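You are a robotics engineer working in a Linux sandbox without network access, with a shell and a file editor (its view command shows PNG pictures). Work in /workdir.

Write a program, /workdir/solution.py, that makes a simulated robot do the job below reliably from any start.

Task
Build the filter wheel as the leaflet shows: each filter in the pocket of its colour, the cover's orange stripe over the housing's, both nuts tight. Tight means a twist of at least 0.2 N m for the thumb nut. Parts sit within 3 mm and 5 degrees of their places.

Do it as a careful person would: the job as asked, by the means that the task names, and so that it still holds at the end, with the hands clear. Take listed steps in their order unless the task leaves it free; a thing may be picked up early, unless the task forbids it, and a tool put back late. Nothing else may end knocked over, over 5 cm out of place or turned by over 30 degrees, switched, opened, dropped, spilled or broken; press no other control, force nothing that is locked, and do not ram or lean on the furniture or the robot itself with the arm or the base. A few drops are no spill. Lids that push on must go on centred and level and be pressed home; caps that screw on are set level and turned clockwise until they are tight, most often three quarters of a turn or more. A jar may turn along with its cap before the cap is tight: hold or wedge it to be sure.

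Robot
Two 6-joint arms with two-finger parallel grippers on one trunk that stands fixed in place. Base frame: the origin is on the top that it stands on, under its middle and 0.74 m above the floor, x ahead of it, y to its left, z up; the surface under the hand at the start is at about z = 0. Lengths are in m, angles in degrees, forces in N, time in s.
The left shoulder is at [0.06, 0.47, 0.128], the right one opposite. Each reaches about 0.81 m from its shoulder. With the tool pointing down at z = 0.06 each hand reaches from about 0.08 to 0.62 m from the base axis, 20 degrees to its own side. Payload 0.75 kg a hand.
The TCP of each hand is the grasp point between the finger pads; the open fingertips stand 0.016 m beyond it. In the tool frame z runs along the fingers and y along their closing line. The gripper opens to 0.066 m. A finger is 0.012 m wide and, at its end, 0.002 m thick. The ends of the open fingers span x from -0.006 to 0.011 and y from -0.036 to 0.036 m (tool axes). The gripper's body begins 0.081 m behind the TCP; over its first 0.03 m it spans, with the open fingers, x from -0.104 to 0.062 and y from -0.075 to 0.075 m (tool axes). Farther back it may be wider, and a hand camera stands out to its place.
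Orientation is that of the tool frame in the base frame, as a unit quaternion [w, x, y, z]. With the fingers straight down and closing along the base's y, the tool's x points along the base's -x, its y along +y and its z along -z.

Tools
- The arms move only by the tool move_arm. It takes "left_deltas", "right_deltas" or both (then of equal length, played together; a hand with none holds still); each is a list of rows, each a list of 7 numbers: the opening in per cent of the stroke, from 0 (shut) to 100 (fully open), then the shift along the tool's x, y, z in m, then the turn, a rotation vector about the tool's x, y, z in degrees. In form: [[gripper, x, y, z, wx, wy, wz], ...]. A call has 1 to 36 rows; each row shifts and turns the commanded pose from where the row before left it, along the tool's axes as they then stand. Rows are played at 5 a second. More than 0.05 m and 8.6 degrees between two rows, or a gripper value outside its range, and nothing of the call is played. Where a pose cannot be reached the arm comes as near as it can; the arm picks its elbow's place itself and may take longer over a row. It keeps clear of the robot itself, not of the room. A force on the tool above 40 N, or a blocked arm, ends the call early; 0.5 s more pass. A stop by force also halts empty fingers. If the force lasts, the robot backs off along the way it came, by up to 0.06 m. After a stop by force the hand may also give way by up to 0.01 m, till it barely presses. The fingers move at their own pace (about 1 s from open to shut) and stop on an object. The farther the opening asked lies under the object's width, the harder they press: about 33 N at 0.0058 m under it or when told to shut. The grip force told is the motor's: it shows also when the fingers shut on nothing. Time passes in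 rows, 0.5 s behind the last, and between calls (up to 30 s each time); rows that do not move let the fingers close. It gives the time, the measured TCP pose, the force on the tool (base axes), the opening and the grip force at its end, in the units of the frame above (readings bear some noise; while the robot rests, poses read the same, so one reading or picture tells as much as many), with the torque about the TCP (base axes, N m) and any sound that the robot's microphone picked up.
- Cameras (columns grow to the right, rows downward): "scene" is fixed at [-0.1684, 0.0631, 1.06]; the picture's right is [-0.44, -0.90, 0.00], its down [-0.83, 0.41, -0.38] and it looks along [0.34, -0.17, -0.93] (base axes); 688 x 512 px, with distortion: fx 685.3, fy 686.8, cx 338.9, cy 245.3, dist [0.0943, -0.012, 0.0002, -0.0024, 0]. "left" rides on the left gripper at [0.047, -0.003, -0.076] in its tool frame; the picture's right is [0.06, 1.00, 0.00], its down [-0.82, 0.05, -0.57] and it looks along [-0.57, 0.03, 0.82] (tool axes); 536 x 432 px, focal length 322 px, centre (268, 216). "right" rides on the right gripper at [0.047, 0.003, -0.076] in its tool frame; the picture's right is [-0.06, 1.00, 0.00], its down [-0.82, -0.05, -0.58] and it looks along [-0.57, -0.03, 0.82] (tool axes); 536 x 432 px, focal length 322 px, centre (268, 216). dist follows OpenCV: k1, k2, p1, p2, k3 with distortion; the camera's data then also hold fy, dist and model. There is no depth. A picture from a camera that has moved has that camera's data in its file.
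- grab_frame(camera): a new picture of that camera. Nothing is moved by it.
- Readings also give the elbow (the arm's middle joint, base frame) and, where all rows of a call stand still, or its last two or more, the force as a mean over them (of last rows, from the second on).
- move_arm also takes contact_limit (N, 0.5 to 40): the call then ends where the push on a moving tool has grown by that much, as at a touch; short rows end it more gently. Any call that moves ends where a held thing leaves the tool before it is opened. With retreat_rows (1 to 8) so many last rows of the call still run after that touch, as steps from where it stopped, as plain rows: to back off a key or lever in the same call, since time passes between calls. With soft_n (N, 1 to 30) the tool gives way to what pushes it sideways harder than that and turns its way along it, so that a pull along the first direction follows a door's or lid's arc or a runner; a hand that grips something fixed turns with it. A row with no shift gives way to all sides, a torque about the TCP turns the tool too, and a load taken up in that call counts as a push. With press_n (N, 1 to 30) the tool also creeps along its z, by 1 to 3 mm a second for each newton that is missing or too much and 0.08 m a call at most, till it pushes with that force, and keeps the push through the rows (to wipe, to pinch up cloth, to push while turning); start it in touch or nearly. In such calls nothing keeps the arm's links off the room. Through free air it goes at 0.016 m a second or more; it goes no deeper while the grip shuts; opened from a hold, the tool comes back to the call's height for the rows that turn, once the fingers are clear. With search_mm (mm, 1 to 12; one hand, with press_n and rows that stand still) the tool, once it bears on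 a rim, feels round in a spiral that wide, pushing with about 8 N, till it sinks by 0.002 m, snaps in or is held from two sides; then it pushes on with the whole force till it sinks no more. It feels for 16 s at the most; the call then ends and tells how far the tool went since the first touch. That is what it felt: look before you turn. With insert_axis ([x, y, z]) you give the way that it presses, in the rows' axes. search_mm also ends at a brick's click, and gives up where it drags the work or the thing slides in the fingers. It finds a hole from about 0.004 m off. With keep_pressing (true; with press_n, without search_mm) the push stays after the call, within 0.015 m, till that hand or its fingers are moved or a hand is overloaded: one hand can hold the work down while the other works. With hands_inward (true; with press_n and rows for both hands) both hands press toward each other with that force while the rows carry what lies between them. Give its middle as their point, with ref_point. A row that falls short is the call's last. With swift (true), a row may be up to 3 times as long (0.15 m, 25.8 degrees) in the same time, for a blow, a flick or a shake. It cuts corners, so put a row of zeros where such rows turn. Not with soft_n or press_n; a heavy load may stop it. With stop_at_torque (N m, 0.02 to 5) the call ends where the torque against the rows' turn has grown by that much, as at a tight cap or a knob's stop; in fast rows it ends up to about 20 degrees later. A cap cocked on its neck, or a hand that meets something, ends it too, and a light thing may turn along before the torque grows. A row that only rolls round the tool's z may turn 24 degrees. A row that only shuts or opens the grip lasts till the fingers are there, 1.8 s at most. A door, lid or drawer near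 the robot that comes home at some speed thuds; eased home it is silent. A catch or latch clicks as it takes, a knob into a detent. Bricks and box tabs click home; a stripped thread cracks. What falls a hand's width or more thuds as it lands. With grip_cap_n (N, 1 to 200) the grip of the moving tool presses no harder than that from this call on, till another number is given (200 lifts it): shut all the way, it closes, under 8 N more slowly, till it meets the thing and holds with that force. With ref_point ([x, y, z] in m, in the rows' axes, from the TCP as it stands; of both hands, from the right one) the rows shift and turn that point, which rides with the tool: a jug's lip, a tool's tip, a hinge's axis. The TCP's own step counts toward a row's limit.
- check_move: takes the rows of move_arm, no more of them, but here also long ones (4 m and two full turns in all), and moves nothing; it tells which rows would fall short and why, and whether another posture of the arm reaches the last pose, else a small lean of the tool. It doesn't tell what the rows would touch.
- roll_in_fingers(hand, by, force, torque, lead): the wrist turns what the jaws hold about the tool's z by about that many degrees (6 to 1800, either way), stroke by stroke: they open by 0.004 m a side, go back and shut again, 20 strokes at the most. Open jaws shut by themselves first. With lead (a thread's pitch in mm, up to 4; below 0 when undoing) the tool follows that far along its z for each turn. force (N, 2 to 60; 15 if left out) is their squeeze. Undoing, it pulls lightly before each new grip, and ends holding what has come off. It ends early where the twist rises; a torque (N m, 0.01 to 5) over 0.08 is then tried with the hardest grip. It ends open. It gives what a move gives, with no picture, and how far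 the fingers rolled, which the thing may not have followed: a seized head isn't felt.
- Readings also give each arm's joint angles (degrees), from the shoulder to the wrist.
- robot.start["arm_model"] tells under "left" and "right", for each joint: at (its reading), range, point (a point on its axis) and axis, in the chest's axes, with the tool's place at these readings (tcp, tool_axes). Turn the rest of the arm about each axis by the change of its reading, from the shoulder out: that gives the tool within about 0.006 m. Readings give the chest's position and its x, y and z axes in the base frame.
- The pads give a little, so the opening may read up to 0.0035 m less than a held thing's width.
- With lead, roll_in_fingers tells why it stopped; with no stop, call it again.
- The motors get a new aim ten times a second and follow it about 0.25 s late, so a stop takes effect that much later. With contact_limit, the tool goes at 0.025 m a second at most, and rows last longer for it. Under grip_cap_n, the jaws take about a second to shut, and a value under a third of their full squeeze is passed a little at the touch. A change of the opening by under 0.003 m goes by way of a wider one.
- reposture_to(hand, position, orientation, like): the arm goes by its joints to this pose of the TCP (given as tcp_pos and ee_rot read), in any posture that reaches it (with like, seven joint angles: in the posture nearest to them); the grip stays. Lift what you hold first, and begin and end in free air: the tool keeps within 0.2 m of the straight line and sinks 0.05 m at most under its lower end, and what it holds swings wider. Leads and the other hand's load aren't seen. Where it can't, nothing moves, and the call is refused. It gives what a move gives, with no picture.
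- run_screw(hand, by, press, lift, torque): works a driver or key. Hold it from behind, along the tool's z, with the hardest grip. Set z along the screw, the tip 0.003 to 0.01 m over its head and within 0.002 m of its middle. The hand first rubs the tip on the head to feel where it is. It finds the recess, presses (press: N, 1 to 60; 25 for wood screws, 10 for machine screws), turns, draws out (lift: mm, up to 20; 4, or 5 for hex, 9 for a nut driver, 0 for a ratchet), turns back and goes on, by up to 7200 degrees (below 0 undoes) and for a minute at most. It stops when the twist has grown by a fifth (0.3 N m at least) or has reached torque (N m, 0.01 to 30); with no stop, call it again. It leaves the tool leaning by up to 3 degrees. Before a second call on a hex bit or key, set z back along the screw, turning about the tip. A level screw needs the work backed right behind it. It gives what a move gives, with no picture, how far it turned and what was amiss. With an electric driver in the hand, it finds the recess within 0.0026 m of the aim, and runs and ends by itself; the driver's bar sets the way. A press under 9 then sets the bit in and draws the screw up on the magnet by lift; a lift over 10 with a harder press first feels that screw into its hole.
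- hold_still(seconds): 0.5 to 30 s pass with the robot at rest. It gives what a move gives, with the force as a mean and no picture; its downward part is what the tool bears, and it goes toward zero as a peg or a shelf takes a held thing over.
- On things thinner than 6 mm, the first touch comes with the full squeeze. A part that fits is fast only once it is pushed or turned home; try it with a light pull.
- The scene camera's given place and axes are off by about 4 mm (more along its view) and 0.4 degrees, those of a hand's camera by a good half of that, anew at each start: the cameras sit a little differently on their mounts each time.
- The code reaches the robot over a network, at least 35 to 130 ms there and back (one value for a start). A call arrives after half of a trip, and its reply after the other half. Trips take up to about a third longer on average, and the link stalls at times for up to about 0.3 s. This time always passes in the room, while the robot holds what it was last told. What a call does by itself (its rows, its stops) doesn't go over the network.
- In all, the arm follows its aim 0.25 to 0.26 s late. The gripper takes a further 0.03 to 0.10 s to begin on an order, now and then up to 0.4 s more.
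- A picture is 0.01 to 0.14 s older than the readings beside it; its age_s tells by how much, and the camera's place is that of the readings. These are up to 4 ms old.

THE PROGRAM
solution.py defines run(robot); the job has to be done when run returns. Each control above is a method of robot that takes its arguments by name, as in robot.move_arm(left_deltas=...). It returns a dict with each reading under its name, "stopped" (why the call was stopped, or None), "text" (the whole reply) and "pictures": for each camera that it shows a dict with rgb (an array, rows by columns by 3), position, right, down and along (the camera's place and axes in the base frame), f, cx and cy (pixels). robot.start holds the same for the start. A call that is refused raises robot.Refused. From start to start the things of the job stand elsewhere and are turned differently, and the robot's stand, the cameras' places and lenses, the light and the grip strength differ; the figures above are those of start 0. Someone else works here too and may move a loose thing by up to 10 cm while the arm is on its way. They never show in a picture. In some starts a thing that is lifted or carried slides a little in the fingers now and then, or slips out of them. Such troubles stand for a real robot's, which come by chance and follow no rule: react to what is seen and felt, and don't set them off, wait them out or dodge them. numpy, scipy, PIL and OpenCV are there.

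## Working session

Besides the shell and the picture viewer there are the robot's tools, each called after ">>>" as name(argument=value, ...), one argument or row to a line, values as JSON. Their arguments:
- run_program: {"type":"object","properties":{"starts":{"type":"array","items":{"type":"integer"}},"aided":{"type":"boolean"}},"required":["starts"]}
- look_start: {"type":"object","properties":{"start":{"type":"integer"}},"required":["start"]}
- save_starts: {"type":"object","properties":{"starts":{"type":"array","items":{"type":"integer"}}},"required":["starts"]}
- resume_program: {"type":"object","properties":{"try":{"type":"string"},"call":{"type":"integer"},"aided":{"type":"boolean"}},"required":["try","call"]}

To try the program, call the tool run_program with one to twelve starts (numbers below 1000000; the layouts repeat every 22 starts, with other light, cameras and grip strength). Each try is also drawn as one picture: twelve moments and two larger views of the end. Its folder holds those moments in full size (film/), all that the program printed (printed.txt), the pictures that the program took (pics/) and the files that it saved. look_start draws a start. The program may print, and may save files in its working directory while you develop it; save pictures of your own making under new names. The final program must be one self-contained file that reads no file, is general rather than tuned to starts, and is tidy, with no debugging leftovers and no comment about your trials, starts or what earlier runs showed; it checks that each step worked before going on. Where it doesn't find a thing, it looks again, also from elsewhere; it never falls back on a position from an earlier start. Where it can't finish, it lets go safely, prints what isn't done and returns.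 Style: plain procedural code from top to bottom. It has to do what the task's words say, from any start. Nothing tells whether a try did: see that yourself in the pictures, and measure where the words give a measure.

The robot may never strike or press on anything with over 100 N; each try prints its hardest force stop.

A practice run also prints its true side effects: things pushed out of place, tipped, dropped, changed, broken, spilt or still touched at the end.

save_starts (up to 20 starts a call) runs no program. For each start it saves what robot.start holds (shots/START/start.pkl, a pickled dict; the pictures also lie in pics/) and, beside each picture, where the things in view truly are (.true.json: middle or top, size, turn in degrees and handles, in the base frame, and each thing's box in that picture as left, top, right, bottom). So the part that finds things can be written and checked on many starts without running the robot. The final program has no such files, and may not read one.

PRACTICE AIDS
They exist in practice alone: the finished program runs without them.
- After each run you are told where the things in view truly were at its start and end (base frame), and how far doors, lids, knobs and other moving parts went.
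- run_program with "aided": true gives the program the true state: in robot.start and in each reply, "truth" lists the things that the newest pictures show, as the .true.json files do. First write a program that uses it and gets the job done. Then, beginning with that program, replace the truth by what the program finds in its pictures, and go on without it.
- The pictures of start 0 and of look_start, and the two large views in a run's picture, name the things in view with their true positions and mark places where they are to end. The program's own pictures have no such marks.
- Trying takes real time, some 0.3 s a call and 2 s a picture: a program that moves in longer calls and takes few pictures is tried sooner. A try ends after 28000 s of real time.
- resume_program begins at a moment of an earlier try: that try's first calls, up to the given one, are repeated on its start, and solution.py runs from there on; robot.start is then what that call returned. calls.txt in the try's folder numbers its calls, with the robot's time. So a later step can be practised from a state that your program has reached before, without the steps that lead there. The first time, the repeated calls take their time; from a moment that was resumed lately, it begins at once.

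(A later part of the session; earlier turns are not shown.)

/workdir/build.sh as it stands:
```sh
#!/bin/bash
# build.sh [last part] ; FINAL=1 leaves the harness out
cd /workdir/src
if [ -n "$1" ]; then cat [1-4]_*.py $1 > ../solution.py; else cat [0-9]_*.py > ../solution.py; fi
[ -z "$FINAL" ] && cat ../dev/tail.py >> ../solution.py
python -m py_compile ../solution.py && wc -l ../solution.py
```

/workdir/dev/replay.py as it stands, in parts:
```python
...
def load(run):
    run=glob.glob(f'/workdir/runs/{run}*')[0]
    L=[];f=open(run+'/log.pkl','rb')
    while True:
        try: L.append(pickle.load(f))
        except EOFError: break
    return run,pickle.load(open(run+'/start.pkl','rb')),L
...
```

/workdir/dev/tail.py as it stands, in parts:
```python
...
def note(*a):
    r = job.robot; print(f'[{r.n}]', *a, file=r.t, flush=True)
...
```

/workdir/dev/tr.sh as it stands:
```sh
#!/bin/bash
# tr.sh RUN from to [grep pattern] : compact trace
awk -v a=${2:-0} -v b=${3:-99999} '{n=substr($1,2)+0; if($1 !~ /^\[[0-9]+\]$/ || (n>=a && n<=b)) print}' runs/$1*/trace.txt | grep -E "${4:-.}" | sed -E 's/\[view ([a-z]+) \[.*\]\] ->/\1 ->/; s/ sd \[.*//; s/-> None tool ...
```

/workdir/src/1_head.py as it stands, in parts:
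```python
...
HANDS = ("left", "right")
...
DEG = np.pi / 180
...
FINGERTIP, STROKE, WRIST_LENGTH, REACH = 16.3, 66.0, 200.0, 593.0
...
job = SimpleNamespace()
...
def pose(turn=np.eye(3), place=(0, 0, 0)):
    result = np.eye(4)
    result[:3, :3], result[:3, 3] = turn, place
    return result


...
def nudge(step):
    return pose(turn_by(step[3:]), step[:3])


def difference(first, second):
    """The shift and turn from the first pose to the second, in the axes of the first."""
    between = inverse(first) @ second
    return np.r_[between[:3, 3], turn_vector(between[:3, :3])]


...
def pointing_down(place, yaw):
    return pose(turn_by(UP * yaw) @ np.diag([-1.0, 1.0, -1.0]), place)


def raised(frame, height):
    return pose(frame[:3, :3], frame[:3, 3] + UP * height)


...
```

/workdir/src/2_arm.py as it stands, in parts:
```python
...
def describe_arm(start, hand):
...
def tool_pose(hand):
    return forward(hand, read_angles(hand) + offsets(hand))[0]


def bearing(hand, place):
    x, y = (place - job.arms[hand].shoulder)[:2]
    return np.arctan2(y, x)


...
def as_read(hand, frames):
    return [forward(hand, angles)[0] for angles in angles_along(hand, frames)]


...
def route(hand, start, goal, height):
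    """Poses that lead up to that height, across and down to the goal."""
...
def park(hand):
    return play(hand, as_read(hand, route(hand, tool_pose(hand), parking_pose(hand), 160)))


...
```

```bash
cd /workdir; cat src/3_edges.py src/4_models.py src/5_find.py; ls runs | tail -30
```

```text
# ---------------------------------------------------------------- pictures and edge fitting
# An outline is an array with one row for each point on an edge: the point, the edge's direction,
# the direction across it, and the change of colour to be expected in that direction.

def make_view(picture, camera=None):
    if camera is None:
        axes = np.array([picture["right"], picture["down"], picture["along"]]).T
        camera = pose(nearest_turn(axes), np.array(picture["position"]) * 1000)
    return SimpleNamespace(
        image=picture["rgb"].astype(np.float32), camera=camera,
        focal=np.array([picture["f"], picture.get("fy", picture["f"])]),
        centre=np.array([picture["cx"], picture["cy"]]) - 0.5,
        lens=np.array(picture.get("dist", np.zeros(5)), float),
        free=np.ones(picture["rgb"].shape[:2], np.uint8))


def project(view, points):
    points = apply(inverse(view.camera), points)
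    flat = points[..., :2] / np.maximum(points[..., 2:], 5)
    if view.lens.any():
        k1, k2, p1, p2, k3 = view.lens
        x, y, square = flat[..., :1], flat[..., 1:], np.minimum((flat ** 2).sum(-1, keepdims=True), 1.0)
        flat = flat * (1 + square * (k1 + square * (k2 + square * k3))) + np.concatenate(
            [2 * p1 * x * y + p2 * (square + 2 * x * x), p1 * (square + 2 * y * y) + 2 * p2 * x * y], -1)
    return flat * view.focal + view.centre


def is_free(view, pixels):
    rows, columns = view.free.shape
    u, v = np.round(pixels).astype(int).T
    inside = (u >= 3) & (u < columns - 3) & (v >= 3) & (v < rows - 3)
    return inside & (view.free[np.clip(v, 0, rows - 1), np.clip(u, 0, columns - 1)] > 0)


def blank_out(view, pixels, margin=4):
    """Leaves the convex hull of these pixels out of all fits."""
    hull = np.zeros_like(view.free)
    cv2.fillConvexPoly(hull, cv2.convexHull(np.int32(np.clip(pixels, -3000, 3000))), 1)
    view.free = view.free * (1 - cv2.dilate(hull, cv2.getStructuringElement(cv2.MORPH_ELLIPSE, (2 * margin + 1,) * 2)))


def edge_rows(points, along, across, step):
    return np.hstack([np.broadcast_to(part, points.shape) for part in (points, along, across, step)])


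def line(start, end, across, step, count, inset=0.0):
    start, span = np.array(start, float), np.subtract(end, start)
    shares = inset + (1 - 2 * inset) * (np.arange(count) + 0.5) / count
    return edge_rows(start + shares[:, None] * span, span / np.linalg.norm(span), across, step)


def circle(x, y, z, radius, step, count):
    angles = (np.arange(count) + 0.5) * 2 * np.pi / count
    out = np.c_[np.cos(angles), np.sin(angles), np.zeros(count)]
    return edge_rows(out * radius + (x, y, z), np.cross(UP, out), out, step)


def flanks(x, y, low, high, radius, eye, step, count):
    """The two straight sides of an upright cylinder."""
    toward = eye[:2] - (x, y)
    spread = np.arccos(radius / max(np.linalg.norm(toward), radius))
    angles = np.arctan2(toward[1], toward[0]) + np.array([-spread, spread])
    return np.vstack([line(out * radius + (x, y, low), out * radius + (x, y, high), out, step, count)
                      for out in np.c_[np.cos(angles), np.sin(angles), np.zeros(2)]])


def facing(outline, eye):
    return ((eye - outline[:, :3]) * outline[:, 6:9]).sum(1)


def near_side(outline, eye, margin=0.0):
    return outline[facing(outline, eye) > margin]


def far_side(outline, eye, margin=0.0):
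    return outline[facing(outline, eye) <= -margin]


def sight_at(outline, eye, height):
    """Where the lines of sight to the edge points pass that height."""
    toward = eye - outline[:, :3]
    return outline[:, :2] + toward[:, :2] * ((height - outline[:, 2]) / toward[:, 2])[:, None]


def not_behind(outline, eye, x, y, low, high, radius):
    """The edge points that an upright cylinder leaves in sight."""
    hidden = np.zeros(len(outline), bool)
    for height in np.linspace(low, high, 5):
        hidden |= (height > outline[:, 2]) & (np.linalg.norm(sight_at(outline, eye, height) - (x, y), axis=1) < radius)
    return outline[~hidden]


def moved(outline, frame):
    turn = frame[:3, :3].T
    return np.c_[apply(frame, outline[:, :3]), outline[:, 3:6] @ turn, outline[:, 6:9] @ turn, outline[:, 9:]]


def in_picture(view, frame, model):
    """The points of the model's outline that the view can show, their pixels and their normals."""
    outline = model(apply(inverse(frame), view.camera[:3, 3]))
    placed = moved(outline, frame)
    pixels = project(view, placed[:, :3])
    normals = (project(view, placed[:, :3] + 0.1 * placed[:, 3:6]) - pixels)[:, ::-1] * (1, -1)
    across = project(view, placed[:, :3] + 0.1 * placed[:, 6:9]) - pixels
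    normals *= (np.sign((normals * across).sum(1)) / (np.linalg.norm(normals, axis=1) + 1e-12))[:, None]
    shown = is_free(view, pixels)
    return outline[shown], pixels[shown], normals[shown]


def find_edges(view, pixels, normals, steps, reach):
    """Looks along each normal for the expected change of colour. Gives its pixel and its strength."""
    distances = np.arange(-reach - 1.5, reach + 1.51, 0.5)
    profile = 0
    for aside in (-1, 0, 1):
        grid = np.float32((pixels + aside * normals[:, ::-1] * (-1, 1))[:, None] + distances[:, None] * normals[:, None])
        profile = profile + cv2.remap(view.image, grid[..., 0], grid[..., 1], cv2.INTER_LINEAR,
                                      borderMode=cv2.BORDER_REPLICATE) / 3
    slope = (profile[:, 4:] - profile[:, :-4] + profile[:, 3:-1] - profile[:, 1:-3]) / 3
    score = np.where(steps.any(1)[:, None], (slope * steps[:, None]).sum(2), np.sqrt((slope ** 2).mean(2)))
    distances, middle = distances[3:-3], score[:, 1:-1]
    peaks = np.where((middle >= score[:, :-2]) & (middle > score[:, 2:]), np.maximum(middle, 0), 0)
    best, index = np.argmax(peaks * np.exp(-(distances / reach) ** 2), 1), np.arange(len(pixels))
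    before, top, after = (score[index, best + shift] for shift in range(3))
    found = distances[best] + 0.25 * np.clip((before - after) / np.minimum(before - 2 * top + after, -1e-6), -1, 1)
    return pixels + found[:, None] * normals, peaks[index, best]


def fit(view, frame, model, leeway, expected=None, reaches=(8, 5, 3, 2, 2)):
    """Fits the model's pose to the edges in the picture.

    leeway is how far the pose may lie from the expected one: mm across, mm up, tilt and yaw in
    degrees. The result holds the pose, its covariance, and how many of the edge points agree.
    """
    expected = frame if expected is None else expected
    across, up, tilt, yaw = leeway
    prior = np.diag(np.array([across, across, up, tilt * DEG, tilt * DEG, yaw * DEG]) ** -2.0)
    result = SimpleNamespace(pose=frame, covariance=np.linalg.inv(prior), count=0, share=0.0)
    for reach in reaches:
        outline, pixels, normals = in_picture(view, frame, model)
        if len(outline) < 10:
            return result
        targets, strength = find_edges(view, pixels, normals, outline[:, 9:], reach)
        strength = np.minimum(strength / 10, 1) * (strength > 2.5) * is_free(view, targets)
        for _ in range(4):
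            misses = [((targets - project(view, apply(frame @ nudge(step), outline[:, :3]))) * normals).sum(1)
                      for step in np.vstack([np.zeros(6), np.eye(6) * 1e-4])]
            miss, jacobian = misses[0], (misses[0] - np.array(misses[1:])).T * 1e4
            weight = 4 * strength / (1 + (5 * miss / reach) ** 2)
            information = jacobian.T @ (jacobian * weight[:, None]) + prior
            pull = jacobian.T @ (weight * miss) - prior @ difference(expected, frame)
            frame = frame @ nudge(np.linalg.solve(information, pull))
    count = int(((np.abs(miss) < 0.9) & (strength > 0)).sum())
    return SimpleNamespace(pose=frame, covariance=np.linalg.inv(information), count=count, share=count / len(outline))


def shift_to_edges(view, frame, model, span, yaws=(0,)):
    """Slides the outline over the picture by up to span pixels. Gives the pose that suits it best."""
    smooth, free = cv2.GaussianBlur(view.image, (0, 0), 1.5), view.free[..., None]
    slopes = np.concatenate([cv2.Sobel(smooth, -1, 1, 0) * free, cv2.Sobel(smooth, -1, 0, 1) * free], 2) / 8
    slopes = np.pad(slopes, ((span, span), (span, span), (0, 0)))
    best_score, best = 0, frame
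    for yaw in yaws:
        turned = frame @ level(0, 0, 0, yaw * DEG)
        outline, pixels, normals = in_picture(view, turned, model)
        score = np.zeros((span + 1, span + 1), np.float32)
        thin = slice(None, None, max(1, len(outline) // 150))
        for (u, v), normal, step in zip(np.round(pixels[thin]).astype(int), normals[thin], outline[thin, 9:]):
            if step.any():
                patch = slopes[v:v + 2 * span + 1:2, u:u + 2 * span + 1:2]
                score += np.clip(patch @ np.float32(np.outer(normal, step).ravel()), -2, 6) * thin.step
        if score.max() > best_score:
            shift = 2 * np.array(np.unravel_index(score.argmax(), score.shape))[::-1] - span
            before, after = (view.camera[:3, :3] @ np.r_[(pixel - view.centre) / view.focal, 1]
                             for pixel in (pixels.mean(0), pixels.mean(0) + shift))
            swing = turn_by(np.cross(before, after) / np.linalg.norm(before) / np.linalg.norm(after))
            best_score, best = score.max(), pose(swing, view.camera[:3, 3] - swing @ view.camera[:3, 3]) @ turned
    return best


# ---------------------------------------------------------------- outlines of the parts, as seen from eye

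def square_outline(half, z):
    end = half - 8.3
    return np.vstack([line((side * half, -end, z), (side * half, end, z), (side, 0, 0), BRIGHTER, 30) for side in (-1, 1)]
                     + [line((-end, side * half, z), (end, side * half, z), (0, side, 0), BRIGHTER, 30) for side in (-1, 1)])


def stripe_outline(z):
    step, outer, inner, end = -TINTS["stripe"], -75.65, -67.9, 45.2
    return np.vstack([line((outer, -end, z), (outer, end, z), (-1, 0, 0), step, 24),
                      line((inner, -end, z), (inner, end, z), (1, 0, 0), step, 24)]
                     + [line((outer, side * end, z), (inner, side * end, z), (0, side, 0), step, 4, 0.15) for side in (-1, 1)])


def pocket_place(colour):
    return POCKET_CIRCLE * np.cos(POCKETS[colour] * DEG), POCKET_CIRCLE * np.sin(POCKETS[colour] * DEG)


def shell_outline(eye):
    """What shows of the housing whatever is in it."""
    foot = near_side(square_outline(HOUSING_HALF, 0), eye)
    studs = [flanks(x, y, HOUSING_TOP + 7, STUD_TOP - 4, 3.04, eye, -BRIGHTER, 8) for x, y in STUDS]
    return np.vstack([far_side(square_outline(HOUSING_HALF, HOUSING_TOP), eye), foot[np.abs(foot[:, 0]) > 16],
                      far_side(circle(0, 0, HOUSING_TOP, BORE, BRIGHTER, 90), eye, 20),
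                      stripe_outline(HOUSING_TOP), *studs])


def seen_in_bore(outline, eye):
    return outline[np.linalg.norm(sight_at(outline, eye, HOUSING_TOP), axis=1) < BORE - 1]


def housing_outline(eye):
    inside = np.vstack([far_side(circle(0, 0, 10, 62.7, -BRIGHTER, 90), eye, 20),
                        far_side(circle(0, 0, WASHER_TOP, 15.5, -BRIGHTER, 40), eye),
                        near_side(circle(0, 0, 10, 15.5, -BRIGHTER, 40), eye)])
    return np.vstack([shell_outline(eye), seen_in_bore(inside, eye)])


def disc_outline(eye):
    rings = [circle(*pocket_place(colour), DISC_TOP, radius, sign * TINTS[colour], 28)
             for colour in POCKETS for radius, sign in ((18.0, -1), (15.37, 1))]
    face = not_behind(np.vstack(rings + [circle(0, 0, DISC_TOP, 60.2, ANY_STEP, 60)]), eye, 0, 0, DISC_TOP, 22, 16)
    return np.vstack([face, circle(0, 0, 21.8, 15, ANY_STEP, 30), circle(0, 0, 21.8, 4.25, BRIGHTER, 12),
                      circle(-9.5, 0, 21.8, 2.44, BRIGHTER, 10)])


def knob_outline(eye, radius, low, top, tint):
    rim = circle(0, 0, top, radius, -tint, 60)
    near = near_side(rim, eye)
    near[:, 9:] = ANY_STEP
    return np.vstack([far_side(rim, eye), near, near_side(circle(0, 0, low, radius, -tint, 60), eye),
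                      flanks(0, 0, low + 1, top - 1, radius, eye, -tint, 6)])


def filter_outline(eye, colour):
    return np.vstack([knob_outline(eye, 13.6, 5.4, 17, TINTS[colour]), circle(0, 0, 17, 11.57, BRIGHTER, 50)])


def seated_filter_outline(eye, colour):
    """A filter in its pocket shows little but its top."""
    return np.vstack([circle(0, 0, 17, 13.6, ANY_STEP, 40), circle(0, 0, 17, 11.57, BRIGHTER, 50),
                      flanks(0, 0, 9, 16, 13.6, eye, -TINTS[colour], 5)])


def nut_outline(eye):
    return np.vstack([knob_outline(eye, 12.56, 5.9, 15, TINTS["nut"]), circle(0, 0, 15, 3.34, BRIGHTER, 16)])


def cover_outline(eye):
    bushings = [circle(x, y, PLATE_TOP, radius, sign * BRIGHTER, 14)
                for x, y in STUDS for radius, sign in ((8.37, 1), (4.65, -1))]
    plate = np.vstack([stripe_outline(PLATE_TOP), *bushings])
    rim, bore = circle(PORT, 0, 21.1, 17.8, ANY_STEP, 50), circle(PORT, 0, 21.1, 12.64, ANY_STEP, 40)
    return np.vstack([not_behind(plate, eye, PORT, 0, PLATE_TOP, 21, 18.5), near_side(rim, eye), bore,
                      far_side(circle(PORT, 0, 21.1, 17.8, BRIGHTER, 50), eye),
                      near_side(circle(PORT, 0, PLATE_TOP, 17.8, BRIGHTER, 50), eye),
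                      flanks(PORT, 0, PLATE_TOP, 21, 17.8, eye, BRIGHTER, 6)])


def kind_of(name):
    return "filter" if name in POCKETS else name


def is_round(name):
    """Filters and nuts are small and look the same from all sides."""
    return kind_of(name) in ("filter", "nut")


def model_of(name):
    if name in POCKETS:
        return lambda eye: filter_outline(eye, name)
    return {"housing": housing_outline, "disc": disc_outline, "cover": cover_outline, "nut": nut_outline}[name]


def finger_corners(opening, side):
    """Both ends of a fingertip, and a point up each of the finger's two edges, in the tool frame."""
    half = opening / 2
    return np.array([[8.75, half + 0.4, 16.6], [-1.2, half, 15.6], [15.9, half + 15.8, -19.1],
                     [-21, half + 5.4, -39.1]]) * (1, side, 1)


def fingers_outline(opening):
    edges = []
    for side in (-1, 1):
        front, back, up_front, up_back = finger_corners(opening, side)
        edges += [line(front, back, (0, -side, 0), BRIGHTER, 10, 0.15), line(front, up_front, (1, 0, 0), BRIGHTER, 16, 0.04),
                  line(back, up_back, (0, -side, 0), BRIGHTER, 24, 0.04)]
    return np.vstack(edges)


# ---------------------------------------------------------------- looking with the hand cameras

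def nominal_mount(hand):
    side = SIDE[hand]
    axes = np.array([[0.0583 * side, 0.9983, 0], [-0.8177, 0.0478 * side, -0.5736], [-0.5726, 0.0335 * side, 0.8192]])
    return pose(nearest_turn(axes.T), (47, -3 * side, -76))


def take_picture(camera):
    return job.robot.grab_frame(camera=camera)["pictures"][camera]


def find_mount(hand):
    """Measures where the camera sits on the open hand, from the fingertips in its picture."""
    view = make_view(take_picture(hand), np.eye(4))
    found = fit(view, inverse(nominal_mount(hand)), lambda eye: fingers_outline(read_opening(hand)),
                (2, 3, 0.23, 0.23), reaches=(16, 10, 5, 3, 2))
    if found.share > 0.6:
        job.arms[hand].mount = inverse(found.pose)
    return found.share > 0.6


def look(hand):
    """A new picture of the hand's camera, with the fingers blanked out."""
    tool = tool_pose(hand)
    view = make_view(take_picture(hand), tool @ job.arms[hand].mount)
    for side in (-1, 1):
        front, back, up_front, up_back = project(view, apply(tool, finger_corners(read_opening(hand), side)))
        knuckle = front + (up_front - front) * min(1, 55 / max(up_front[1] - front[1], 1))
        blank_out(view, [front, back, knuckle, back + 20 * (up_back - back)])
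        blank_out(view, [knuckle, back + 20 * (up_back - back), (268 + 900 * side, knuckle[1] - 35), (268 + 900 * side, 900)])
    return view


def learn_offsets(hand, found):
    """Refines the arm's joint offsets and the housing's place from a fit of the housing: a Kalman update."""
    tool, jacobian = forward(hand, read_angles(hand) + offsets(hand))
    seen, known, first = found.pose, housing_pose(), 6 * HANDS.index(hand)
    miss = np.r_[known[:3, 3] - seen[:3, 3], turn_vector(known[:3, :3] @ seen[:3, :3].T)]
    slopes = np.zeros((6, 15))
    slopes[:, first:first + 6] = jacobian
    slopes[:3, first:first + 6] += np.cross(jacobian[3:].T, seen[:3, 3] - tool[:3, 3]).T
    slopes[[0, 1, 5], [12, 13, 14]] = -1
    turn = np.kron(np.eye(2), seen[:3, :3])
    noise = 9 * turn @ found.covariance @ turn.T + np.diag([0.6] * 3 + [0.2 * DEG] * 3) ** 2
    job.doubt += np.diag([0.03 * DEG] * 12 + [0, 0, 0]) ** 2
    gain = job.doubt @ slopes.T @ np.linalg.inv(slopes @ job.doubt @ slopes.T + noise)
    job.errors += gain @ miss
    job.doubt -= gain @ slopes @ job.doubt


def housing_pose():
    x, y, yaw = job.errors[12:]
    return level(x, y, 0, yaw)


# ---------------------------------------------------------------- finding parts anywhere in a picture

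CELL, MAP_HEIGHT = 1.5, 11.0
GROUND = np.dstack(np.mgrid[-60:600:CELL, -540:540:CELL])


def top_view(view):
    """The picture as a map of the table, in colours relative to the table's grey."""
    points = np.dstack([GROUND, np.full(GROUND.shape[:2], MAP_HEIGHT)])
    pixels, sight = np.float32(project(view, points)), points - view.camera[:3, 3]
    slant = np.hypot(sight[..., 0], sight[..., 1]) / -sight[..., 2]
    shown = (cv2.remap(view.free, pixels, None, cv2.INTER_NEAREST) > 0) & (slant < 2.6)
    image = cv2.remap(view.image, pixels, None, cv2.INTER_LINEAR, borderMode=cv2.BORDER_REPLICATE)
    samples = np.vstack([image[shown & (GROUND[..., 0] < 450)][::7], view.image[0, :1]])
    grey = np.maximum(np.median(samples[samples[:, 1] >= 0.7 * np.percentile(samples[:, 1], 90)], 0), 1)
    image = np.float32(np.where(shown[..., None], image / grey, 1))
    hue, saturation, value = cv2.split(cv2.cvtColor(image, cv2.COLOR_RGB2HSV))
    rough = cv2.morphologyEx(value, cv2.MORPH_GRADIENT, round_kernel(3)) > 0.2
    return SimpleNamespace(shown=shown, slant=slant, grey=grey, hue=hue, saturation=saturation * (value > 0.15),
                           value=value, rough=rough)


def round_kernel(radius, hole=-1):
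    steps = np.arange(-13, 14) * CELL
    distance = np.hypot(*np.meshgrid(steps, steps))
    return np.uint8((distance <= radius) & (distance > hole))


def has_hue(top, name, tolerance):
    return np.abs((top.hue - HUES[name] + 180) % 360 - 180) < tolerance


def patches(top, name, width):
    """The patches of this colour that are at least that wide, each as the cells it covers."""
    mask = np.uint8(has_hue(top, name, 11 if HUES[name] < 90 else 22) & (top.saturation > 0.27))
    for outline in cv2.findContours(mask, cv2.RETR_EXTERNAL, cv2.CHAIN_APPROX_SIMPLE)[0]:
        if cv2.contourArea(outline) * CELL ** 2 < 1500:
            cv2.drawContours(mask, [outline], 0, 1, -1)
    count, labels = cv2.connectedComponents(cv2.morphologyEx(mask, cv2.MORPH_OPEN, round_kernel(width / 2)))
    return [np.nonzero(labels == index) for index in range(1, count)]


def on_leaflet(top, place):
    """Tells a drawing from a part: it lies far back, with print all round it."""
    distance = np.hypot(GROUND[..., 0] - place[0], GROUND[..., 1] - place[1])
    around = top.shown & (distance > 28) & (distance < 58)
    return place[0] > 430 and top.rough[around].sum() >= 0.105 * around.sum()


def brightness(view, top, points):
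    """The brightness at those of the points that show, relative to the table's."""
    pixels = project(view, points)
    u, v = np.round(pixels[is_free(view, pixels)]).astype(int).T
    return (view.image[v, u] / top.grey).mean(1) if len(u) > len(pixels) / 3 else np.ones(1)


def ring_points(x, y, z, radius, count=24):
    return circle(x, y, z, radius, ANY_STEP, count)[:, :3]


def spot_knobs(view, top, name):
    """The filters of this colour, or the nuts, the likeliest first. A nut has a dark hole."""
    found = []
    for cells in patches(top, name, 10):
        place = GROUND[cells].mean(0)
        size = len(cells[0]) * CELL ** 2 / (560 + 270 * top.slant[cells].mean())
        if not 0.6 < size < 1.5 or np.median(top.saturation[cells]) < 0.35 or on_leaflet(top, place):
            continue
        if name in ("yellow", "nut"):
            middles = place + np.mgrid[-3:4:1.5, -3:4:1.5].reshape(2, -1).T
            hole = min(brightness(view, top, ring_points(x, y, 15, 1.2, 6)).mean() for x, y in middles)
            if (hole < 0.72 * np.median(brightness(view, top, ring_points(*place, 15, 8)))) != (name == "nut"):
                continue
        found.append((abs(size - 1.05), level(*place)))
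    return [place for _, place in sorted(found, key=lambda entry: entry[0])]


def spot_disc(top):
    """Searches all places and turns for the five coloured rings."""
    ring, inside = (np.float32(kernel) / kernel.sum() for kernel in (round_kernel(19, 14.5), round_kernel(11)))
    answers = {}
    for colour in POCKETS:
        strength = np.float32(np.minimum(top.saturation / 0.3, 1) * has_hue(top, colour, 18))
        answers[colour] = np.sqrt(np.maximum(cv2.filter2D(strength, -1, ring - inside), 0))
    best_score, found = 2.1, []
    for yaw in np.arange(0, 360, 4) * DEG:
        score = 0
        for colour in POCKETS:
            shift = apply(level(0, 0, 0, yaw), (*pocket_place(colour), 0))[:2] / CELL
            score = score + np.roll(answers[colour], -np.round(shift).astype(int), (0, 1))
        if score.max() > best_score:
            best_score, found = score.max(), [level(*GROUND[np.unravel_index(score.argmax(), score.shape)], 0, yaw)]
    return found


def beside_stripe(view, points, height):
    """The two poses of a square whose orange stripe, at that height, covers these points of the map."""
    eye, across = view.camera[:3, 3], np.linalg.eigh(np.cov(points.T))[1][:, 0]
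    middle = eye[:2] + (points.mean(0) - eye[:2]) * (eye[2] - height) / (eye[2] - MAP_HEIGHT)
    return [level(*middle + 71.8 * inward, 0, np.arctan2(inward[1], inward[0])) for inward in (across, -across)]


def spot_striped(view, top, name):
    """Finds the housing by the dark bore beside its stripe, and the cover by its dark port."""
    best_count, found = 0, []
    for cells in patches(top, "stripe", 3):
        points = GROUND[cells]
        if not 60 < np.linalg.norm(np.ptp(points, axis=0)) < 135 or points[:, 0].mean() > 500:
            continue
        bore = ring_points(0, 0, HOUSING_TOP, 58)
        guesses = [frame for frame in beside_stripe(view, points, HOUSING_TOP)
                   if np.percentile(brightness(view, top, apply(frame, bore)), (20, 85)) @ (2, 1) < 1.15]
        if name == "cover":
            port = ring_points(PORT, 0, 18, 14.5)
            guesses = [frame for frame in beside_stripe(view, points, PLATE_TOP)
                       if not guesses and frame[0, 3] < 500 and np.median(brightness(view, top, apply(frame, port))) < 0.45]
        for frame in guesses:
            fitted = fit(view, frame, model_of(name), (5, 0.5, 0.3, 3), reaches=(5, 3, 2))
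            if fitted.count > best_count and fitted.share > 0.4:
                best_count, found = fitted.count, [level(*fitted.pose[:2, 3], 0, yaw_of(fitted.pose))]
    return found


def spot(view, top, name):
    if name == "disc":
        return spot_disc(top)
    if name in ("housing", "cover"):
        return spot_striped(view, top, name)
    return spot_knobs(view, top, name)[:2 if name == "nut" else 1]
016_start1116
016_start1117
016_start1118
016_start1119
016_start1120
016_start1121
018_start1101
018_start1102
019_start1101
020_start1100
020_start1101
020_start1103
020_start1104
020_start1105
020_start1106
020_start1107
020_start1108
021_start1104
022_start1104
022_start1107
023_start1109
023_start1110
023_start1111
023_start1112
023_start1113
023_start1114
023_start1115
023_start1116
023_start1117
023_start1118
```

```bash
cd /workdir; for r in 1109 1110 1111 1112 1113 1115 1116 1117 1118; do echo "== $r"; tail -2 runs/023_start$r/printed.txt; W=170 dev/tr.sh 023_start$r 0 99999 'pick_up.*False|set_down.*False|confirm.*None|put_back|REFUSED|settle .* False|strays|free_spot|sits_well.*None|regrip.*False|choose_grip.*None|tighten.*->' | head -24; done
```

```text
== 1109
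The filter wheel is built.
calls 414 clock 844.4 cpu 38.2
[57] pick_up [red grip(right cost=0.1 yaw=20 lean=0 from=<188.4 -430.9 0.0 y-0.0 t0.0> seat=<319.1 -34.6 14.0 y-1.1 t0.3>)] -> False 
[188] strays [] -> [] 
[211] free_spot [nut <281.9 283.0 0.0 y-0.0 t0.0>] -> <110.0 0.0 0.0 y-0.0 t0.0> 
[211] free_spot [nut <338.6 316.5 0.0 y-0.0 t0.0>] -> <110.0 0.0 0.0 y-0.0 t0.0> 
[324] tighten [<337.2 -94.3 43.4 y134.6 t0.0>] -> True 
[412] tighten [<217.9 26.4 43.4 y-45.4 t0.0>] -> True 
== 1110
The filter wheel is built.
calls 364 clock 752.8 cpu 31.8
[160] strays [] -> [] 
[264] tighten [<338.2 -89.6 43.4 y135.1 t0.0>] -> True 
[361] tighten [<218.0 30.2 43.4 y-44.9 t0.0>] -> True 
== 1111
The filter wheel is built.
calls 359 clock 767.4 cpu 31.9
[164] strays [] -> [] 
[273] tighten [<286.5 -38.3 43.4 y134.9 t0.0>] -> True 
[357] tighten [<166.8 81.9 43.4 y-45.1 t0.0>] -> True 
== 1112
The filter wheel is built.
calls 516 clock 1011.2 cpu 38.8
[62] pick_up [red grip(right cost=0.2 yaw=70 lean=0 from=<145.8 -158.2 0.0 y-0.0 t0.0> seat=<263.7 15.9 14.6 y-1.0 t0.1>)] -> False 
[66] pick_up [red grip(right cost=0.4 yaw=160 lean=0 from=<145.0 -158.5 0.3 y0.0 t0.2> seat=<263.7 15.9 14.6 y-1.0 t0.1>)] -> False 
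[234] strays [] -> [] 
[406] tighten [<281.7 -44.4 43.4 y134.7 t0.0>] -> True 
[514] tighten [<162.3 76.2 43.4 y-45.3 t0.0>] -> True 
== 1113
The filter wheel is built.
calls 399 clock 829.2 cpu 31.5
[181] strays [] -> [] 
[305] tighten [<290.3 -37.5 43.4 y135.1 t0.0>] -> True 
[397] tighten [<170.1 82.3 43.4 y-44.9 t0.0>] -> True 
== 1115
The filter wheel is built.
calls 472 clock 979.7 cpu 35.7
[215] strays [] -> [] 
[364] tighten [<333.0 -94.6 43.4 y135.0 t0.0>] -> True 
[470] tighten [<212.9 25.4 43.4 y-45.0 t0.0>] -> True 
== 1116
The filter wheel is built.
calls 448 clock 908.5 cpu 35.8
[184] strays [] -> [] 
[211] free_spot [nut <271.8 271.6 0.0 y-0.0 t0.0>] -> <110.0 0.0 0.0 y-0.0 t0.0> 
[211] free_spot [nut <201.2 401.5 0.0 y-0.0 t0.0>] -> <110.0 0.0 0.0 y-0.0 t0.0> 
[348] tighten [<332.5 -94.1 43.4 y135.0 t0.0>] -> True 
[446] tighten [<212.4 25.9 43.4 y-45.0 t0.0>] -> True 
== 1117
The filter wheel is built.
calls 494 clock 988.8 cpu 37.6
[176] strays [] -> [] 
[224] pick_up [nut grip(left cost=6.0 yaw=350 lean=0 from=<346.7 405.2 0.0 y-0.0 t0.0> seat=<288.5 -39.3 43.4 y179.8 t0.0>)] -> False 
[340] tighten [<288.5 -39.3 43.4 y134.8 t0.0>] -> True 
[345] pick_up [nut grip(left cost=0.0 yaw=350 lean=0 from=<344.9 407.3 -0.4 y0.0 t0.4> seat=<168.9 81.0 43.4 y-45.2 t0.0>)] -> False 
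[492] tighten [<168.9 81.0 43.4 y-45.2 t0.0>] -> True 
== 1118
The filter wheel is built.
calls 374 clock 785.3 cpu 32.4
[72] free_spot [yellow <332.3 -120.7 0.0 y-0.0 t0.0>] -> <140.0 0.0 0.0 y-0.0 t0.0> 
[170] strays [] -> [] 
[285] tighten [<336.6 -87.3 43.4 y135.3 t0.0>] -> True 
[372] tighten [<216.0 32.1 43.4 y-44.7 t0.0>] -> True 
```

```bash
cd /workdir; W=200 dev/tr.sh 023_start1112 55 70; echo; W=200 dev/tr.sh 023_start1117 216 226;  W=200 dev/tr.sh 023_start1117 340 346; echo; W=200 dev/tr.sh 023_start1112 0 9999 'settle' | awk '{print $6}' | sort -n | uniq -c
```

```text
[56] within_reach [right <146.6 -155.8 24.3 y70.0 t0.0>] -> True 
[57] within_reach [right <266.1 15.9 38.9 y-1.0 t0.1>] -> True 
[57] choose_grip [[204 items]] -> grip(right cost=0.2 yaw=70 lean=0 from=<145.8 -158.2 0.0 y-0.0 t0.0> seat=<263.7 15.9 14.6 y-1.0 t0.1>) 
[59] fit_part [view red [<145.8 -158.2 0.0 y-0.0 t0.0> <145.5 -157.8 0.0 y-0.0 t0.0>] 10] -> fit<145.0 -158.5 0.3 y0.0 t0.2> n=128 s=0.88 
[61] settle right True calls 2 goal [ 145.86 -156.17 49.56] miss [-0.47 0.56 -0.37] [0.03 0.25 0.13]
[62] fit_part [view red [<145.0 -158.5 0.3 y70.0 t0.2>] 3] -> None 
[62] pick_up [red grip(right cost=0.2 yaw=70 lean=0 from=<145.8 -158.2 0.0 y-0.0 t0.0> seat=<263.7 15.9 14.6 y-1.0 t0.1>)] -> False 
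[63] within_reach [right <142.7 -157.7 24.6 y160.0 t0.0>] -> True 
[64] within_reach [right <266.1 15.8 38.9 y-1.0 t0.2>] -> True 
[64] choose_grip [[205 items]] -> grip(right cost=0.4 yaw=160 lean=0 from=<145.0 -158.5 0.3 y0.0 t0.2> seat=<263.7 15.9 14.6 y-1.0 t0.1>) 
[66] fit_part [view red [<145.0 -158.5 0.3 y0.0 t0.2>] 10] -> None 
[66] pick_up [red grip(right cost=0.4 yaw=160 lean=0 from=<145.0 -158.5 0.3 y0.0 t0.2> seat=<263.7 15.9 14.6 y-1.0 t0.1>)] -> False 
[69] survey [view] -> None [[red <209.1 -200.0 0.0 y-0.0 t0.0>] [yellow <147.4 -335.0 0.0 y-0.0 t0.0>] [green <397.4 285.8 0.0 y-0.0 t0.0>] [blue <93.4 -106.1 0.0 y-0.0 t0.0>] [purple <174.7 203.7 0.0
[70] within_reach [right <211.6 -200.4 24.3 y-10.0 t0.0>] -> True 

[216] fit sits_well n=165 share=0.88 at [229.09 21.74 31.99] yaw=-0.2 tilt=0.4 moved [ 0.39 0.9 -0.01] [ 0.24 -0.33 -0.03]
[216] sits_well [view cover <228.7 20.8 32.0 y-0.2 t0.0>] -> <229.1 21.7 32.0 y-0.2 t0.4> 
[216] confirm [right cover <228.7 20.8 32.0 y-0.2 t0.0>] -> <229.1 21.7 32.0 y-0.2 t0.4> 
[216] install [cover <228.7 20.8 32.0 y-0.2 t0.0>] -> None 
[216] ## install [nut <288.5 -39.3 43.4 y134.8 t0.0>] t=435.7
[217] within_reach [left <346.7 405.2 21.8 y-10.0 t0.0>] -> True 
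[220] within_reach [left <288.5 -39.3 65.2 y179.8 t0.0>] -> True 
[220] choose_grip [[396 items]] -> grip(left cost=6.0 yaw=350 lean=0 from=<346.7 405.2 0.0 y-0.0 t0.0> seat=<288.5 -39.3 43.4 y179.8 t0.0>) 
[222] fit_part [view nut [<346.7 405.2 0.0 y-0.0 t0.0> <345.6 407.3 0.0 y-0.0 t0.0>] 10] -> fit<344.9 407.3 -0.4 y0.0 t0.4> n=94 s=0.83 
[223] settle left True calls 1 goal [344.88 407.32 46.41] miss [ 0.89 -0.81 1.67] [0.51 0.43 0.36]
[224] fit_part [view nut [<344.9 407.3 -0.4 y-10.0 t0.4>] 3] -> None 
[224] pick_up [nut grip(left cost=6.0 yaw=350 lean=0 from=<346.7 405.2 0.0 y-0.0 t0.0> seat=<288.5 -39.3 43.4 y179.8 t0.0>)] -> False 
[225] within_reach [left <75.6 183.1 21.8 y-100.0 t0.0>] -> True 
[226] within_reach [left <288.5 -39.3 65.2 y179.8 t0.0>] -> True 
[226] choose_grip [[396 items]] -> grip(left cost=6.0 yaw=260 lean=0 from=<75.6 183.1 0.0 y-0.0 t0.0> seat=<288.5 -39.3 43.4 y179.8 t0.0>) 
[340] shift_up [right 32 10] -> True tool<287.0 -40.3 79.6 y-96.3 t1.5> op=40.4 F=[1.6, 2.4, -6.7] Tz=0.01
[340] tighten [<288.5 -39.3 43.4 y134.8 t0.0>] -> True 
[340] ## install [nut <168.9 81.0 43.4 y-45.2 t0.0>] t=689.1
[341] within_reach [left <344.9 407.3 21.4 y-10.0 t0.0>] -> True 
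[343] within_reach [left <169.0 81.0 65.2 y-45.2 t0.4>] -> True 
[343] choose_grip [[198 items]] -> grip(left cost=0.0 yaw=350 lean=0 from=<344.9 407.3 -0.4 y0.0 t0.4> seat=<168.9 81.0 43.4 y-45.2 t0.0>) 
[345] fit_part [view nut [<344.9 407.3 -0.4 y0.0 t0.4>] 10] -> None 
[345] pick_up [nut grip(left cost=0.0 yaw=350 lean=0 from=<344.9 407.3 -0.4 y0.0 t0.4> seat=<168.9 81.0 43.4 y-45.2 t0.0>)] -> False 

     15 1
     15 2
     13 3
      5 4
      7 5
      3 7
      1 8
      2 9
```

```bash
cd /workdir; for r in 1109 1110 1111 1112 1113 1115 1116 1117 1118; do echo "== $r"; W=170 dev/tr.sh 023_start$r 0 99999 'fit disc_in|learn_offsets' | awk '/learn_offsets/{l=$0} /disc_in/{for(i=1;i<=NF;i++) if($i ~ /^yaw=/) printf "%s ", substr($i,5)} END{print ""; print l}'; done; ls runs/023_start1109; 
```

```text
== 1109
-1.2 -1.2 -1.1 -0.9 -0.9 0.3 0.5 -0.3 -0.2 3.4 4.5 4.5 4.5 4.5 4.5 
[24] learn_offsets [left fit<277.1 -34.7 0.5 y-0.4 t0.1> n=247 s=0.93] -> None <277.5 -33.9 0.0 y-0.4 t0.0> [-1.13 -0.28 0.15 3.58 -0.92 -4.97 -0.69 -0.05 0.37 -0.11 0.58
== 1110
0.5 0.5 0.6 -3.3 -3.6 -2.9 -2.6 -2.6 -2.8 -3.5 -3.2 -3.3 -3.3 -3.3 -3.3 
[24] learn_offsets [left fit<276.8 -30.9 0.6 y0.0 t0.4> n=243 s=0.91] -> None <278.1 -29.7 0.0 y0.1 t0.0> [ 1.44 0.73 -0.49 -4.04 -1.02 -1.89 1.01 0.78 -0.63 -3.1 -0.75 -
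== 1111
0.3 1.0 1.0 0.0 -0.0 -0.7 -0.6 0.2 0.1 4.0 4.1 4.1 4.1 4.1 4.1 
[24] learn_offsets [left fit<226.3 21.0 0.2 y-0.1 t0.3> n=241 s=0.92] -> None <226.6 21.8 0.0 y-0.1 t0.0> [ 0.04 0.26 -0.19 -0.88 0.37 2.65 -0.43 0.3 -0.16 0.72 -0.28 2.0
== 1112
-0.8 0.8 0.9 0.4 -2.3 -2.4 -3.6 -3.4 -4.6 -4.9 -0.3 3.5 3.4 3.4 3.4 3.4 3.4 
[24] learn_offsets [left fit<221.1 14.7 0.1 y-0.5 t0.6> n=239 s=0.93] -> None <222.0 15.9 0.0 y-0.3 t0.0> [ 1.39 1.16 -0.94 -2.92 0.14 -0.76 2.01 0.87 -0.44 -7.39 2.13 0.
== 1113
0.3 -4.9 -4.9 -4.7 -4.6 -2.5 -2.5 -0.9 -0.9 -1.6 -1.6 -1.6 -1.6 -1.6 -1.6 
[24] learn_offsets [left fit<229.8 21.5 0.2 y0.0 t0.1> n=238 s=0.91] -> None <230.2 22.4 0.0 y0.1 t0.0> [ 0.08 -0.12 0.5 -1.25 -1.49 -0.38 -0.93 -0.09 0.25 2.27 -1.64 -3.
== 1115
0.8 -4.6 -4.5 -4.8 -4.8 -5.0 -4.9 -4.0 -4.0 -2.0 -1.7 -1.7 -1.7 -1.7 -1.7 -1.7 
[24] learn_offsets [left fit<272.2 -35.9 0.3 y-0.2 t0.4> n=248 s=0.93] -> None <273.0 -34.6 0.0 y0.0 t0.0> [-1.43 -0.06 -0.6 3.82 1.66 3.37 1.1 0.27 -0.09 -4.64 1.21 2.03
== 1116
-2.0 -2.4 -2.6 -4.5 -4.5 -0.7 -0.5 -1.8 -1.9 1.4 1.4 1.4 1.4 1.4 1.4 
[24] learn_offsets [left fit<272.3 -35.0 0.1 y-0.1 t0.4> n=248 s=0.93] -> None <272.4 -34.1 0.0 y0.0 t0.0> [-0.95 -0.07 -0.45 2.95 0.7 -1.08 1.01 0.12 -0.02 -4.13 1.19 1.
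== 1117
0.1 1.5 1.6 1.3 1.2 -0.2 -0.0 -0.3 -0.4 -0.6 -0.6 -0.6 -0.6 -0.6 -0.6 
[24] learn_offsets [left fit<228.2 19.9 0.1 y-0.2 t0.2> n=243 s=0.94] -> None <228.7 20.8 0.0 y-0.2 t0.0> [-0.36 0.04 0.06 -0.03 -0.43 1.13 -0.33 0.07 0.29 0.7 -1.28 -1.1
== 1118
0.6 -2.7 -2.7 -4.5 -4.5 -4.5 -4.3 -3.6 -3.6 -3.1 -3.1 -3.1 -3.1 -3.1 -3.1 
[24] learn_offsets [left fit<275.9 -28.7 0.2 y0.2 t0.2> n=239 s=0.92] -> None <276.3 -27.6 0.0 y0.3 t0.0> [ 0.27 0.49 -0.35 -1.95 0.86 -0.32 -0.19 0.05 -0.07 0.85 -0.74 2
calls.txt
film
film.png
log.pkl
pics
printed.txt
solution.py
start.pkl
trace.txt
```

```bash
cd /workdir; cat src/x_chk.py; python - <<'E'
import pickle
f=open('runs/023_start1114/log.pkl','rb');n=0;seen=0
while True:
    try: name,kw,r=pickle.load(f)
    except EOFError: break
    n+=1
    if name=='check_move' and 'fall short' in r['text']:
        seen+=1
        if seen in (1,5,20,40,59): print(n,r['text'][:700],'\n')
E
```

```text
def run(robot):
    job.robot, job.reply = robot, robot.start
    job.errors = np.zeros(15)
    job.arms = {hand: describe_arm(robot.start, hand) for hand in HANDS}
    for hand in HANDS: park(hand)
    shown=set()
    def chk(hand,p,tw,lean):
        yaw=bearing(hand,np.array(p))+tw*DEG
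        g=pointing_down((p[0],p[1],8),yaw)@nudge((0,0,0,0,lean*DEG,0))@pose(place=(-2.5,0,-FINGERTIP))
        fr=as_read(hand,route(hand,tool_pose(hand),raised(g,60),105)+[g])
        fr=fr[:-3:3]+fr[-3:]
        rows=[];a=job.arms[hand].aim
        for f in fr:
            d=difference(a,f);rows.append([65,*(d[:3]/1000).tolist(),*(d[3:]/DEG).tolist()]);a=f
        r=robot.check_move(**{hand+'_deltas':rows})
        import re
        key=re.sub(r'[0-9.]+','N',r['text'])
        if key not in shown and len(shown)<5: shown.add(key);note(len(rows),{k:v for k,v in r.items() if k!='pictures'})
        return r['text'],len(rows)
    def sym(t):
        t,n=t
        return '.' if 'short' not in t else ('X' if f'row {n}' in t else 'o')
    for r in (110,125,140,160,190):
        for lean in (0,8,-8,15):
            p=(60+r*.5,-470+r*.866,0)
            note('base',r,lean,''.join(sym(chk('right',p,tw,lean)) for tw in range(-150,151,30)))
    for hand,p in (('left',(15,90,0)),('left',(82,18,0)),('right',(82,18,0)),('left',(83,-58,0)),('left',(-3,200,0)),('left',(110,0,0)),('left',(160,23,0)),('left',(140,23,0))):
        note(hand,p,''.join(sym(chk(hand,p,tw,0)) for tw in range(-150,151,30)))
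83 right hand would fall short: row 13, 14, 15, 16, 17 (row 13: the arm would meet the robot's body; short by 0.036 m and 1.0 degrees; another posture of the arm reaches the last pose) 

94 right hand would fall short: row 12, 13, 14, 15, 16, 17, 18, 19 (row 12: the arm would meet the robot's body; short by 0.031 m and 3.0 degrees; no clear posture reaches the last pose from here) 

109 right hand would fall short: row 6, 7, 8, 9, 10, 11, 12 (row 6: the arm would meet the robot's body; short by 0.043 m and 1.0 degrees; no clear posture reaches the last pose from here) 

129 right hand would fall short: row 10, 11, 12, 13, 14, 15, 16, 17 (row 10: the arm would meet the robot's body; short by 0.005 m and 0.0 degrees; no clear posture reaches the last pose from here) 

148 right hand would fall short: row 9, 10, 11, 12, 13, 14, 15, 16 (row 9: the arm would meet the robot's body; short by 0.014 m and 1.0 degrees; no clear posture reaches the last pose from here) 
```

```bash
cd /workdir; cat > src/x_chk.py <<'E'
def run(robot):
    job.robot, job.reply = robot, robot.start
    job.errors = np.zeros(15)
    job.arms = {hand: describe_arm(robot.start, hand) for hand in HANDS}
    for hand in HANDS: park(hand)
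    def chk(hand,p,tw,lean):
        yaw=bearing(hand,np.array(p))+tw*DEG
        g=pointing_down((p[0],p[1],8),yaw)@nudge((0,0,0,0,lean*DEG,0))@pose(place=(-2.5,0,-FINGERTIP))
        fr=route(hand,tool_pose(hand),raised(g,60),105)
        fr=as_read(hand,fr[:-2:3]+fr[-2:]+[g])
        rows=[];a=job.arms[hand].aim
        for f in fr:
            d=difference(a,f);rows.append([65,*(d[:3]/1000).tolist(),*(d[3:]/DEG).tolist()]);a=f
        try: t=robot.check_move(**{hand+'_deltas':rows})['text']
        except robot.Refused: return 'R'
        n=len(rows)
        return '.' if 'fall short' not in t else ('o' if f'{n} (' not in t else 'a' if 'another posture' in t else 'X')
    for r in (68,85,100,115):
        for lean in (0,15,30,45,-15,-30,-45):
            p=(60+r*.5,-470+r*.866,0)
            note('base',r,lean,''.join(chk('right',p,tw,lean) for tw in range(-150,151,30)))
E
./build.sh x_chk.py
```

```text
806 ../solution.py
```

>>> run_program(
  starts=[1114],
  aided=true,
)

```text
start 1114: the program crashed; ended at 0 s after 0 calls; force stops 0; side effects: none; picture: runs/024_start1114/film.png
truly, at the start (base frame, m): filter disc middle [0.224, 0.22, 0.012], turned -173.0 degrees; red filter middle [0.219, -0.368, 0.009], turned -112.0 degrees; yellow filter middle [0.103, -0.34, 0.009], turned 154.0 degrees; green filter middle [0.073, 0.216, 0.009], turned 73.0 degrees; blue filter middle [0.198, -0.298, 0.009], turned -23.0 degrees; purple filter middle [0.375, 0.247, 0.009], turned -160.0 degrees; clear cover middle [0.336, -0.229, 0.011], turned 6.0 degrees; thumb nut middle [0.113, 0.071, 0.008], turned -17.0 degrees; thumb nut middle [0.046, 0.147, 0.008], turned 42.0 degrees; leaflet middle [0.567, 0.115, 0.133], turned -100.0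 degrees
truly, at the end (base frame, m): filter disc middle [0.224, 0.22, 0.012], turned -173.0 degrees; red filter middle [0.219, -0.368, 0.009], turned -112.0 degrees; yellow filter middle [0.103, -0.34, 0.009], turned 154.0 degrees; green filter middle [0.073, 0.216, 0.009], turned 73.0 degrees; blue filter middle [0.198, -0.298, 0.009], turned -23.0 degrees; purple filter middle [0.375, 0.247, 0.009], turned -160.0 degrees; clear cover middle [0.336, -0.229, 0.011], turned 6.0 degrees; thumb nut middle [0.113, 0.071, 0.008], turned -17.0 degrees; thumb nut middle [0.046, 0.147, 0.008], turned 42.0 degrees; leaflet middle [0.567, 0.115, 0.133], turned -100.0 degrees
Traceback (most recent call last):
  File "solution.py", line 796, in <module>
    for _n in ('install', 'tighten', 'put_back', 'calibrate'): _wrap(_n, True)
                                                               ~~~~~^^^^^^^^^^
  File "solution.py", line 789, in _wrap
    f0 = globals()[name]
         ~~~~~~~~~^^^^^^
KeyError: 'install'
```

```bash
cd /workdir; sed -i 's/cat \[1-4\]_\*.py \$1/cat [0-9]_*.py $1/' build.sh; ./build.sh x_chk.py
```

```text
1479 ../solution.py
```

>>> run_program(
  starts=[1114],
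  aided=true,
)

```text
start 1114: the program ran to its end; ended at 42 s after 310 calls; force stops 0; side effects: none; picture: runs/025_start1114/film.png
truly, at the start (base frame, m): filter disc middle [0.224, 0.22, 0.012], turned -173.0 degrees; red filter middle [0.219, -0.368, 0.009], turned -112.0 degrees; yellow filter middle [0.103, -0.34, 0.009], turned 154.0 degrees; green filter middle [0.073, 0.216, 0.009], turned 73.0 degrees; blue filter middle [0.198, -0.298, 0.009], turned -23.0 degrees; purple filter middle [0.375, 0.247, 0.009], turned -160.0 degrees; clear cover middle [0.336, -0.229, 0.011], turned 6.0 degrees; thumb nut middle [0.113, 0.071, 0.008], turned -17.0 degrees; thumb nut middle [0.046, 0.147, 0.008], turned 42.0 degrees; leaflet middle [0.567, 0.115, 0.133], turned -100.0 degrees
truly, at the end (base frame, m): filter disc middle [0.224, 0.22, 0.012], turned -173.0 degrees; red filter middle [0.219, -0.368, 0.009], turned -112.0 degrees; yellow filter middle [0.103, -0.34, 0.009], turned 154.0 degrees; green filter middle [0.073, 0.216, 0.009], turned 73.0 degrees; blue filter middle [0.198, -0.298, 0.009], turned -23.0 degrees; purple filter middle [0.375, 0.247, 0.009], turned -160.0 degrees; clear cover middle [0.336, -0.229, 0.011], turned 6.0 degrees; thumb nut middle [0.113, 0.071, 0.008], turned -17.0 degrees; thumb nut middle [0.046, 0.147, 0.008], turned 42.0 degrees; leaflet middle [0.567, 0.115, 0.133], turned -100.0 degrees
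calls 310 clock 5.1 cpu 14.1
```

```bash
cd /workdir; grep base runs/025*/trace.txt
```

```text
[13] base 68 0 XXXXXXXXXXX
[24] base 68 15 XXXXXXXXXXX
[35] base 68 30 XXXXXXXXXXX
[46] base 68 45 XXXXXXXXXXX
[57] base 68 -15 XXXXXXXXXXX
[68] base 68 -30 XXXXXXXXXXX
[79] base 68 -45 XXXXXXXXXXX
[90] base 85 0 XXXXXXXXXXX
[101] base 85 15 XXXXXXXXXXX
[112] base 85 30 XXXXXXXXXXX
[123] base 85 45 XXXXXXXXXXX
[134] base 85 -15 XXXXXXXXXXX
[145] base 85 -30 XXXXXXXXXXX
[156] base 85 -45 XXXXXXXXXXX
[167] base 100 0 XXXXXXXXXXX
[178] base 100 15 XXXXXXXXXXX
[189] base 100 30 XXXXXXXXXXX
[200] base 100 45 XXXXXaXXXXX
[211] base 100 -15 XXXXXXXXXXX
[222] base 100 -30 XXXXXXXXXXX
[233] base 100 -45 XXXXXXXXXXX
[244] base 115 0 XXXXXXXXXXX
[255] base 115 15 XXXXXaXXXXX
[266] base 115 30 XXXXX.aXXXX
[277] base 115 45 XXXXX.aXXXX
[288] base 115 -15 XXXXXXXXXXX
[299] base 115 -30 XXXXXXXXXXX
[310] base 115 -45 aXXXXXXXXXX
```

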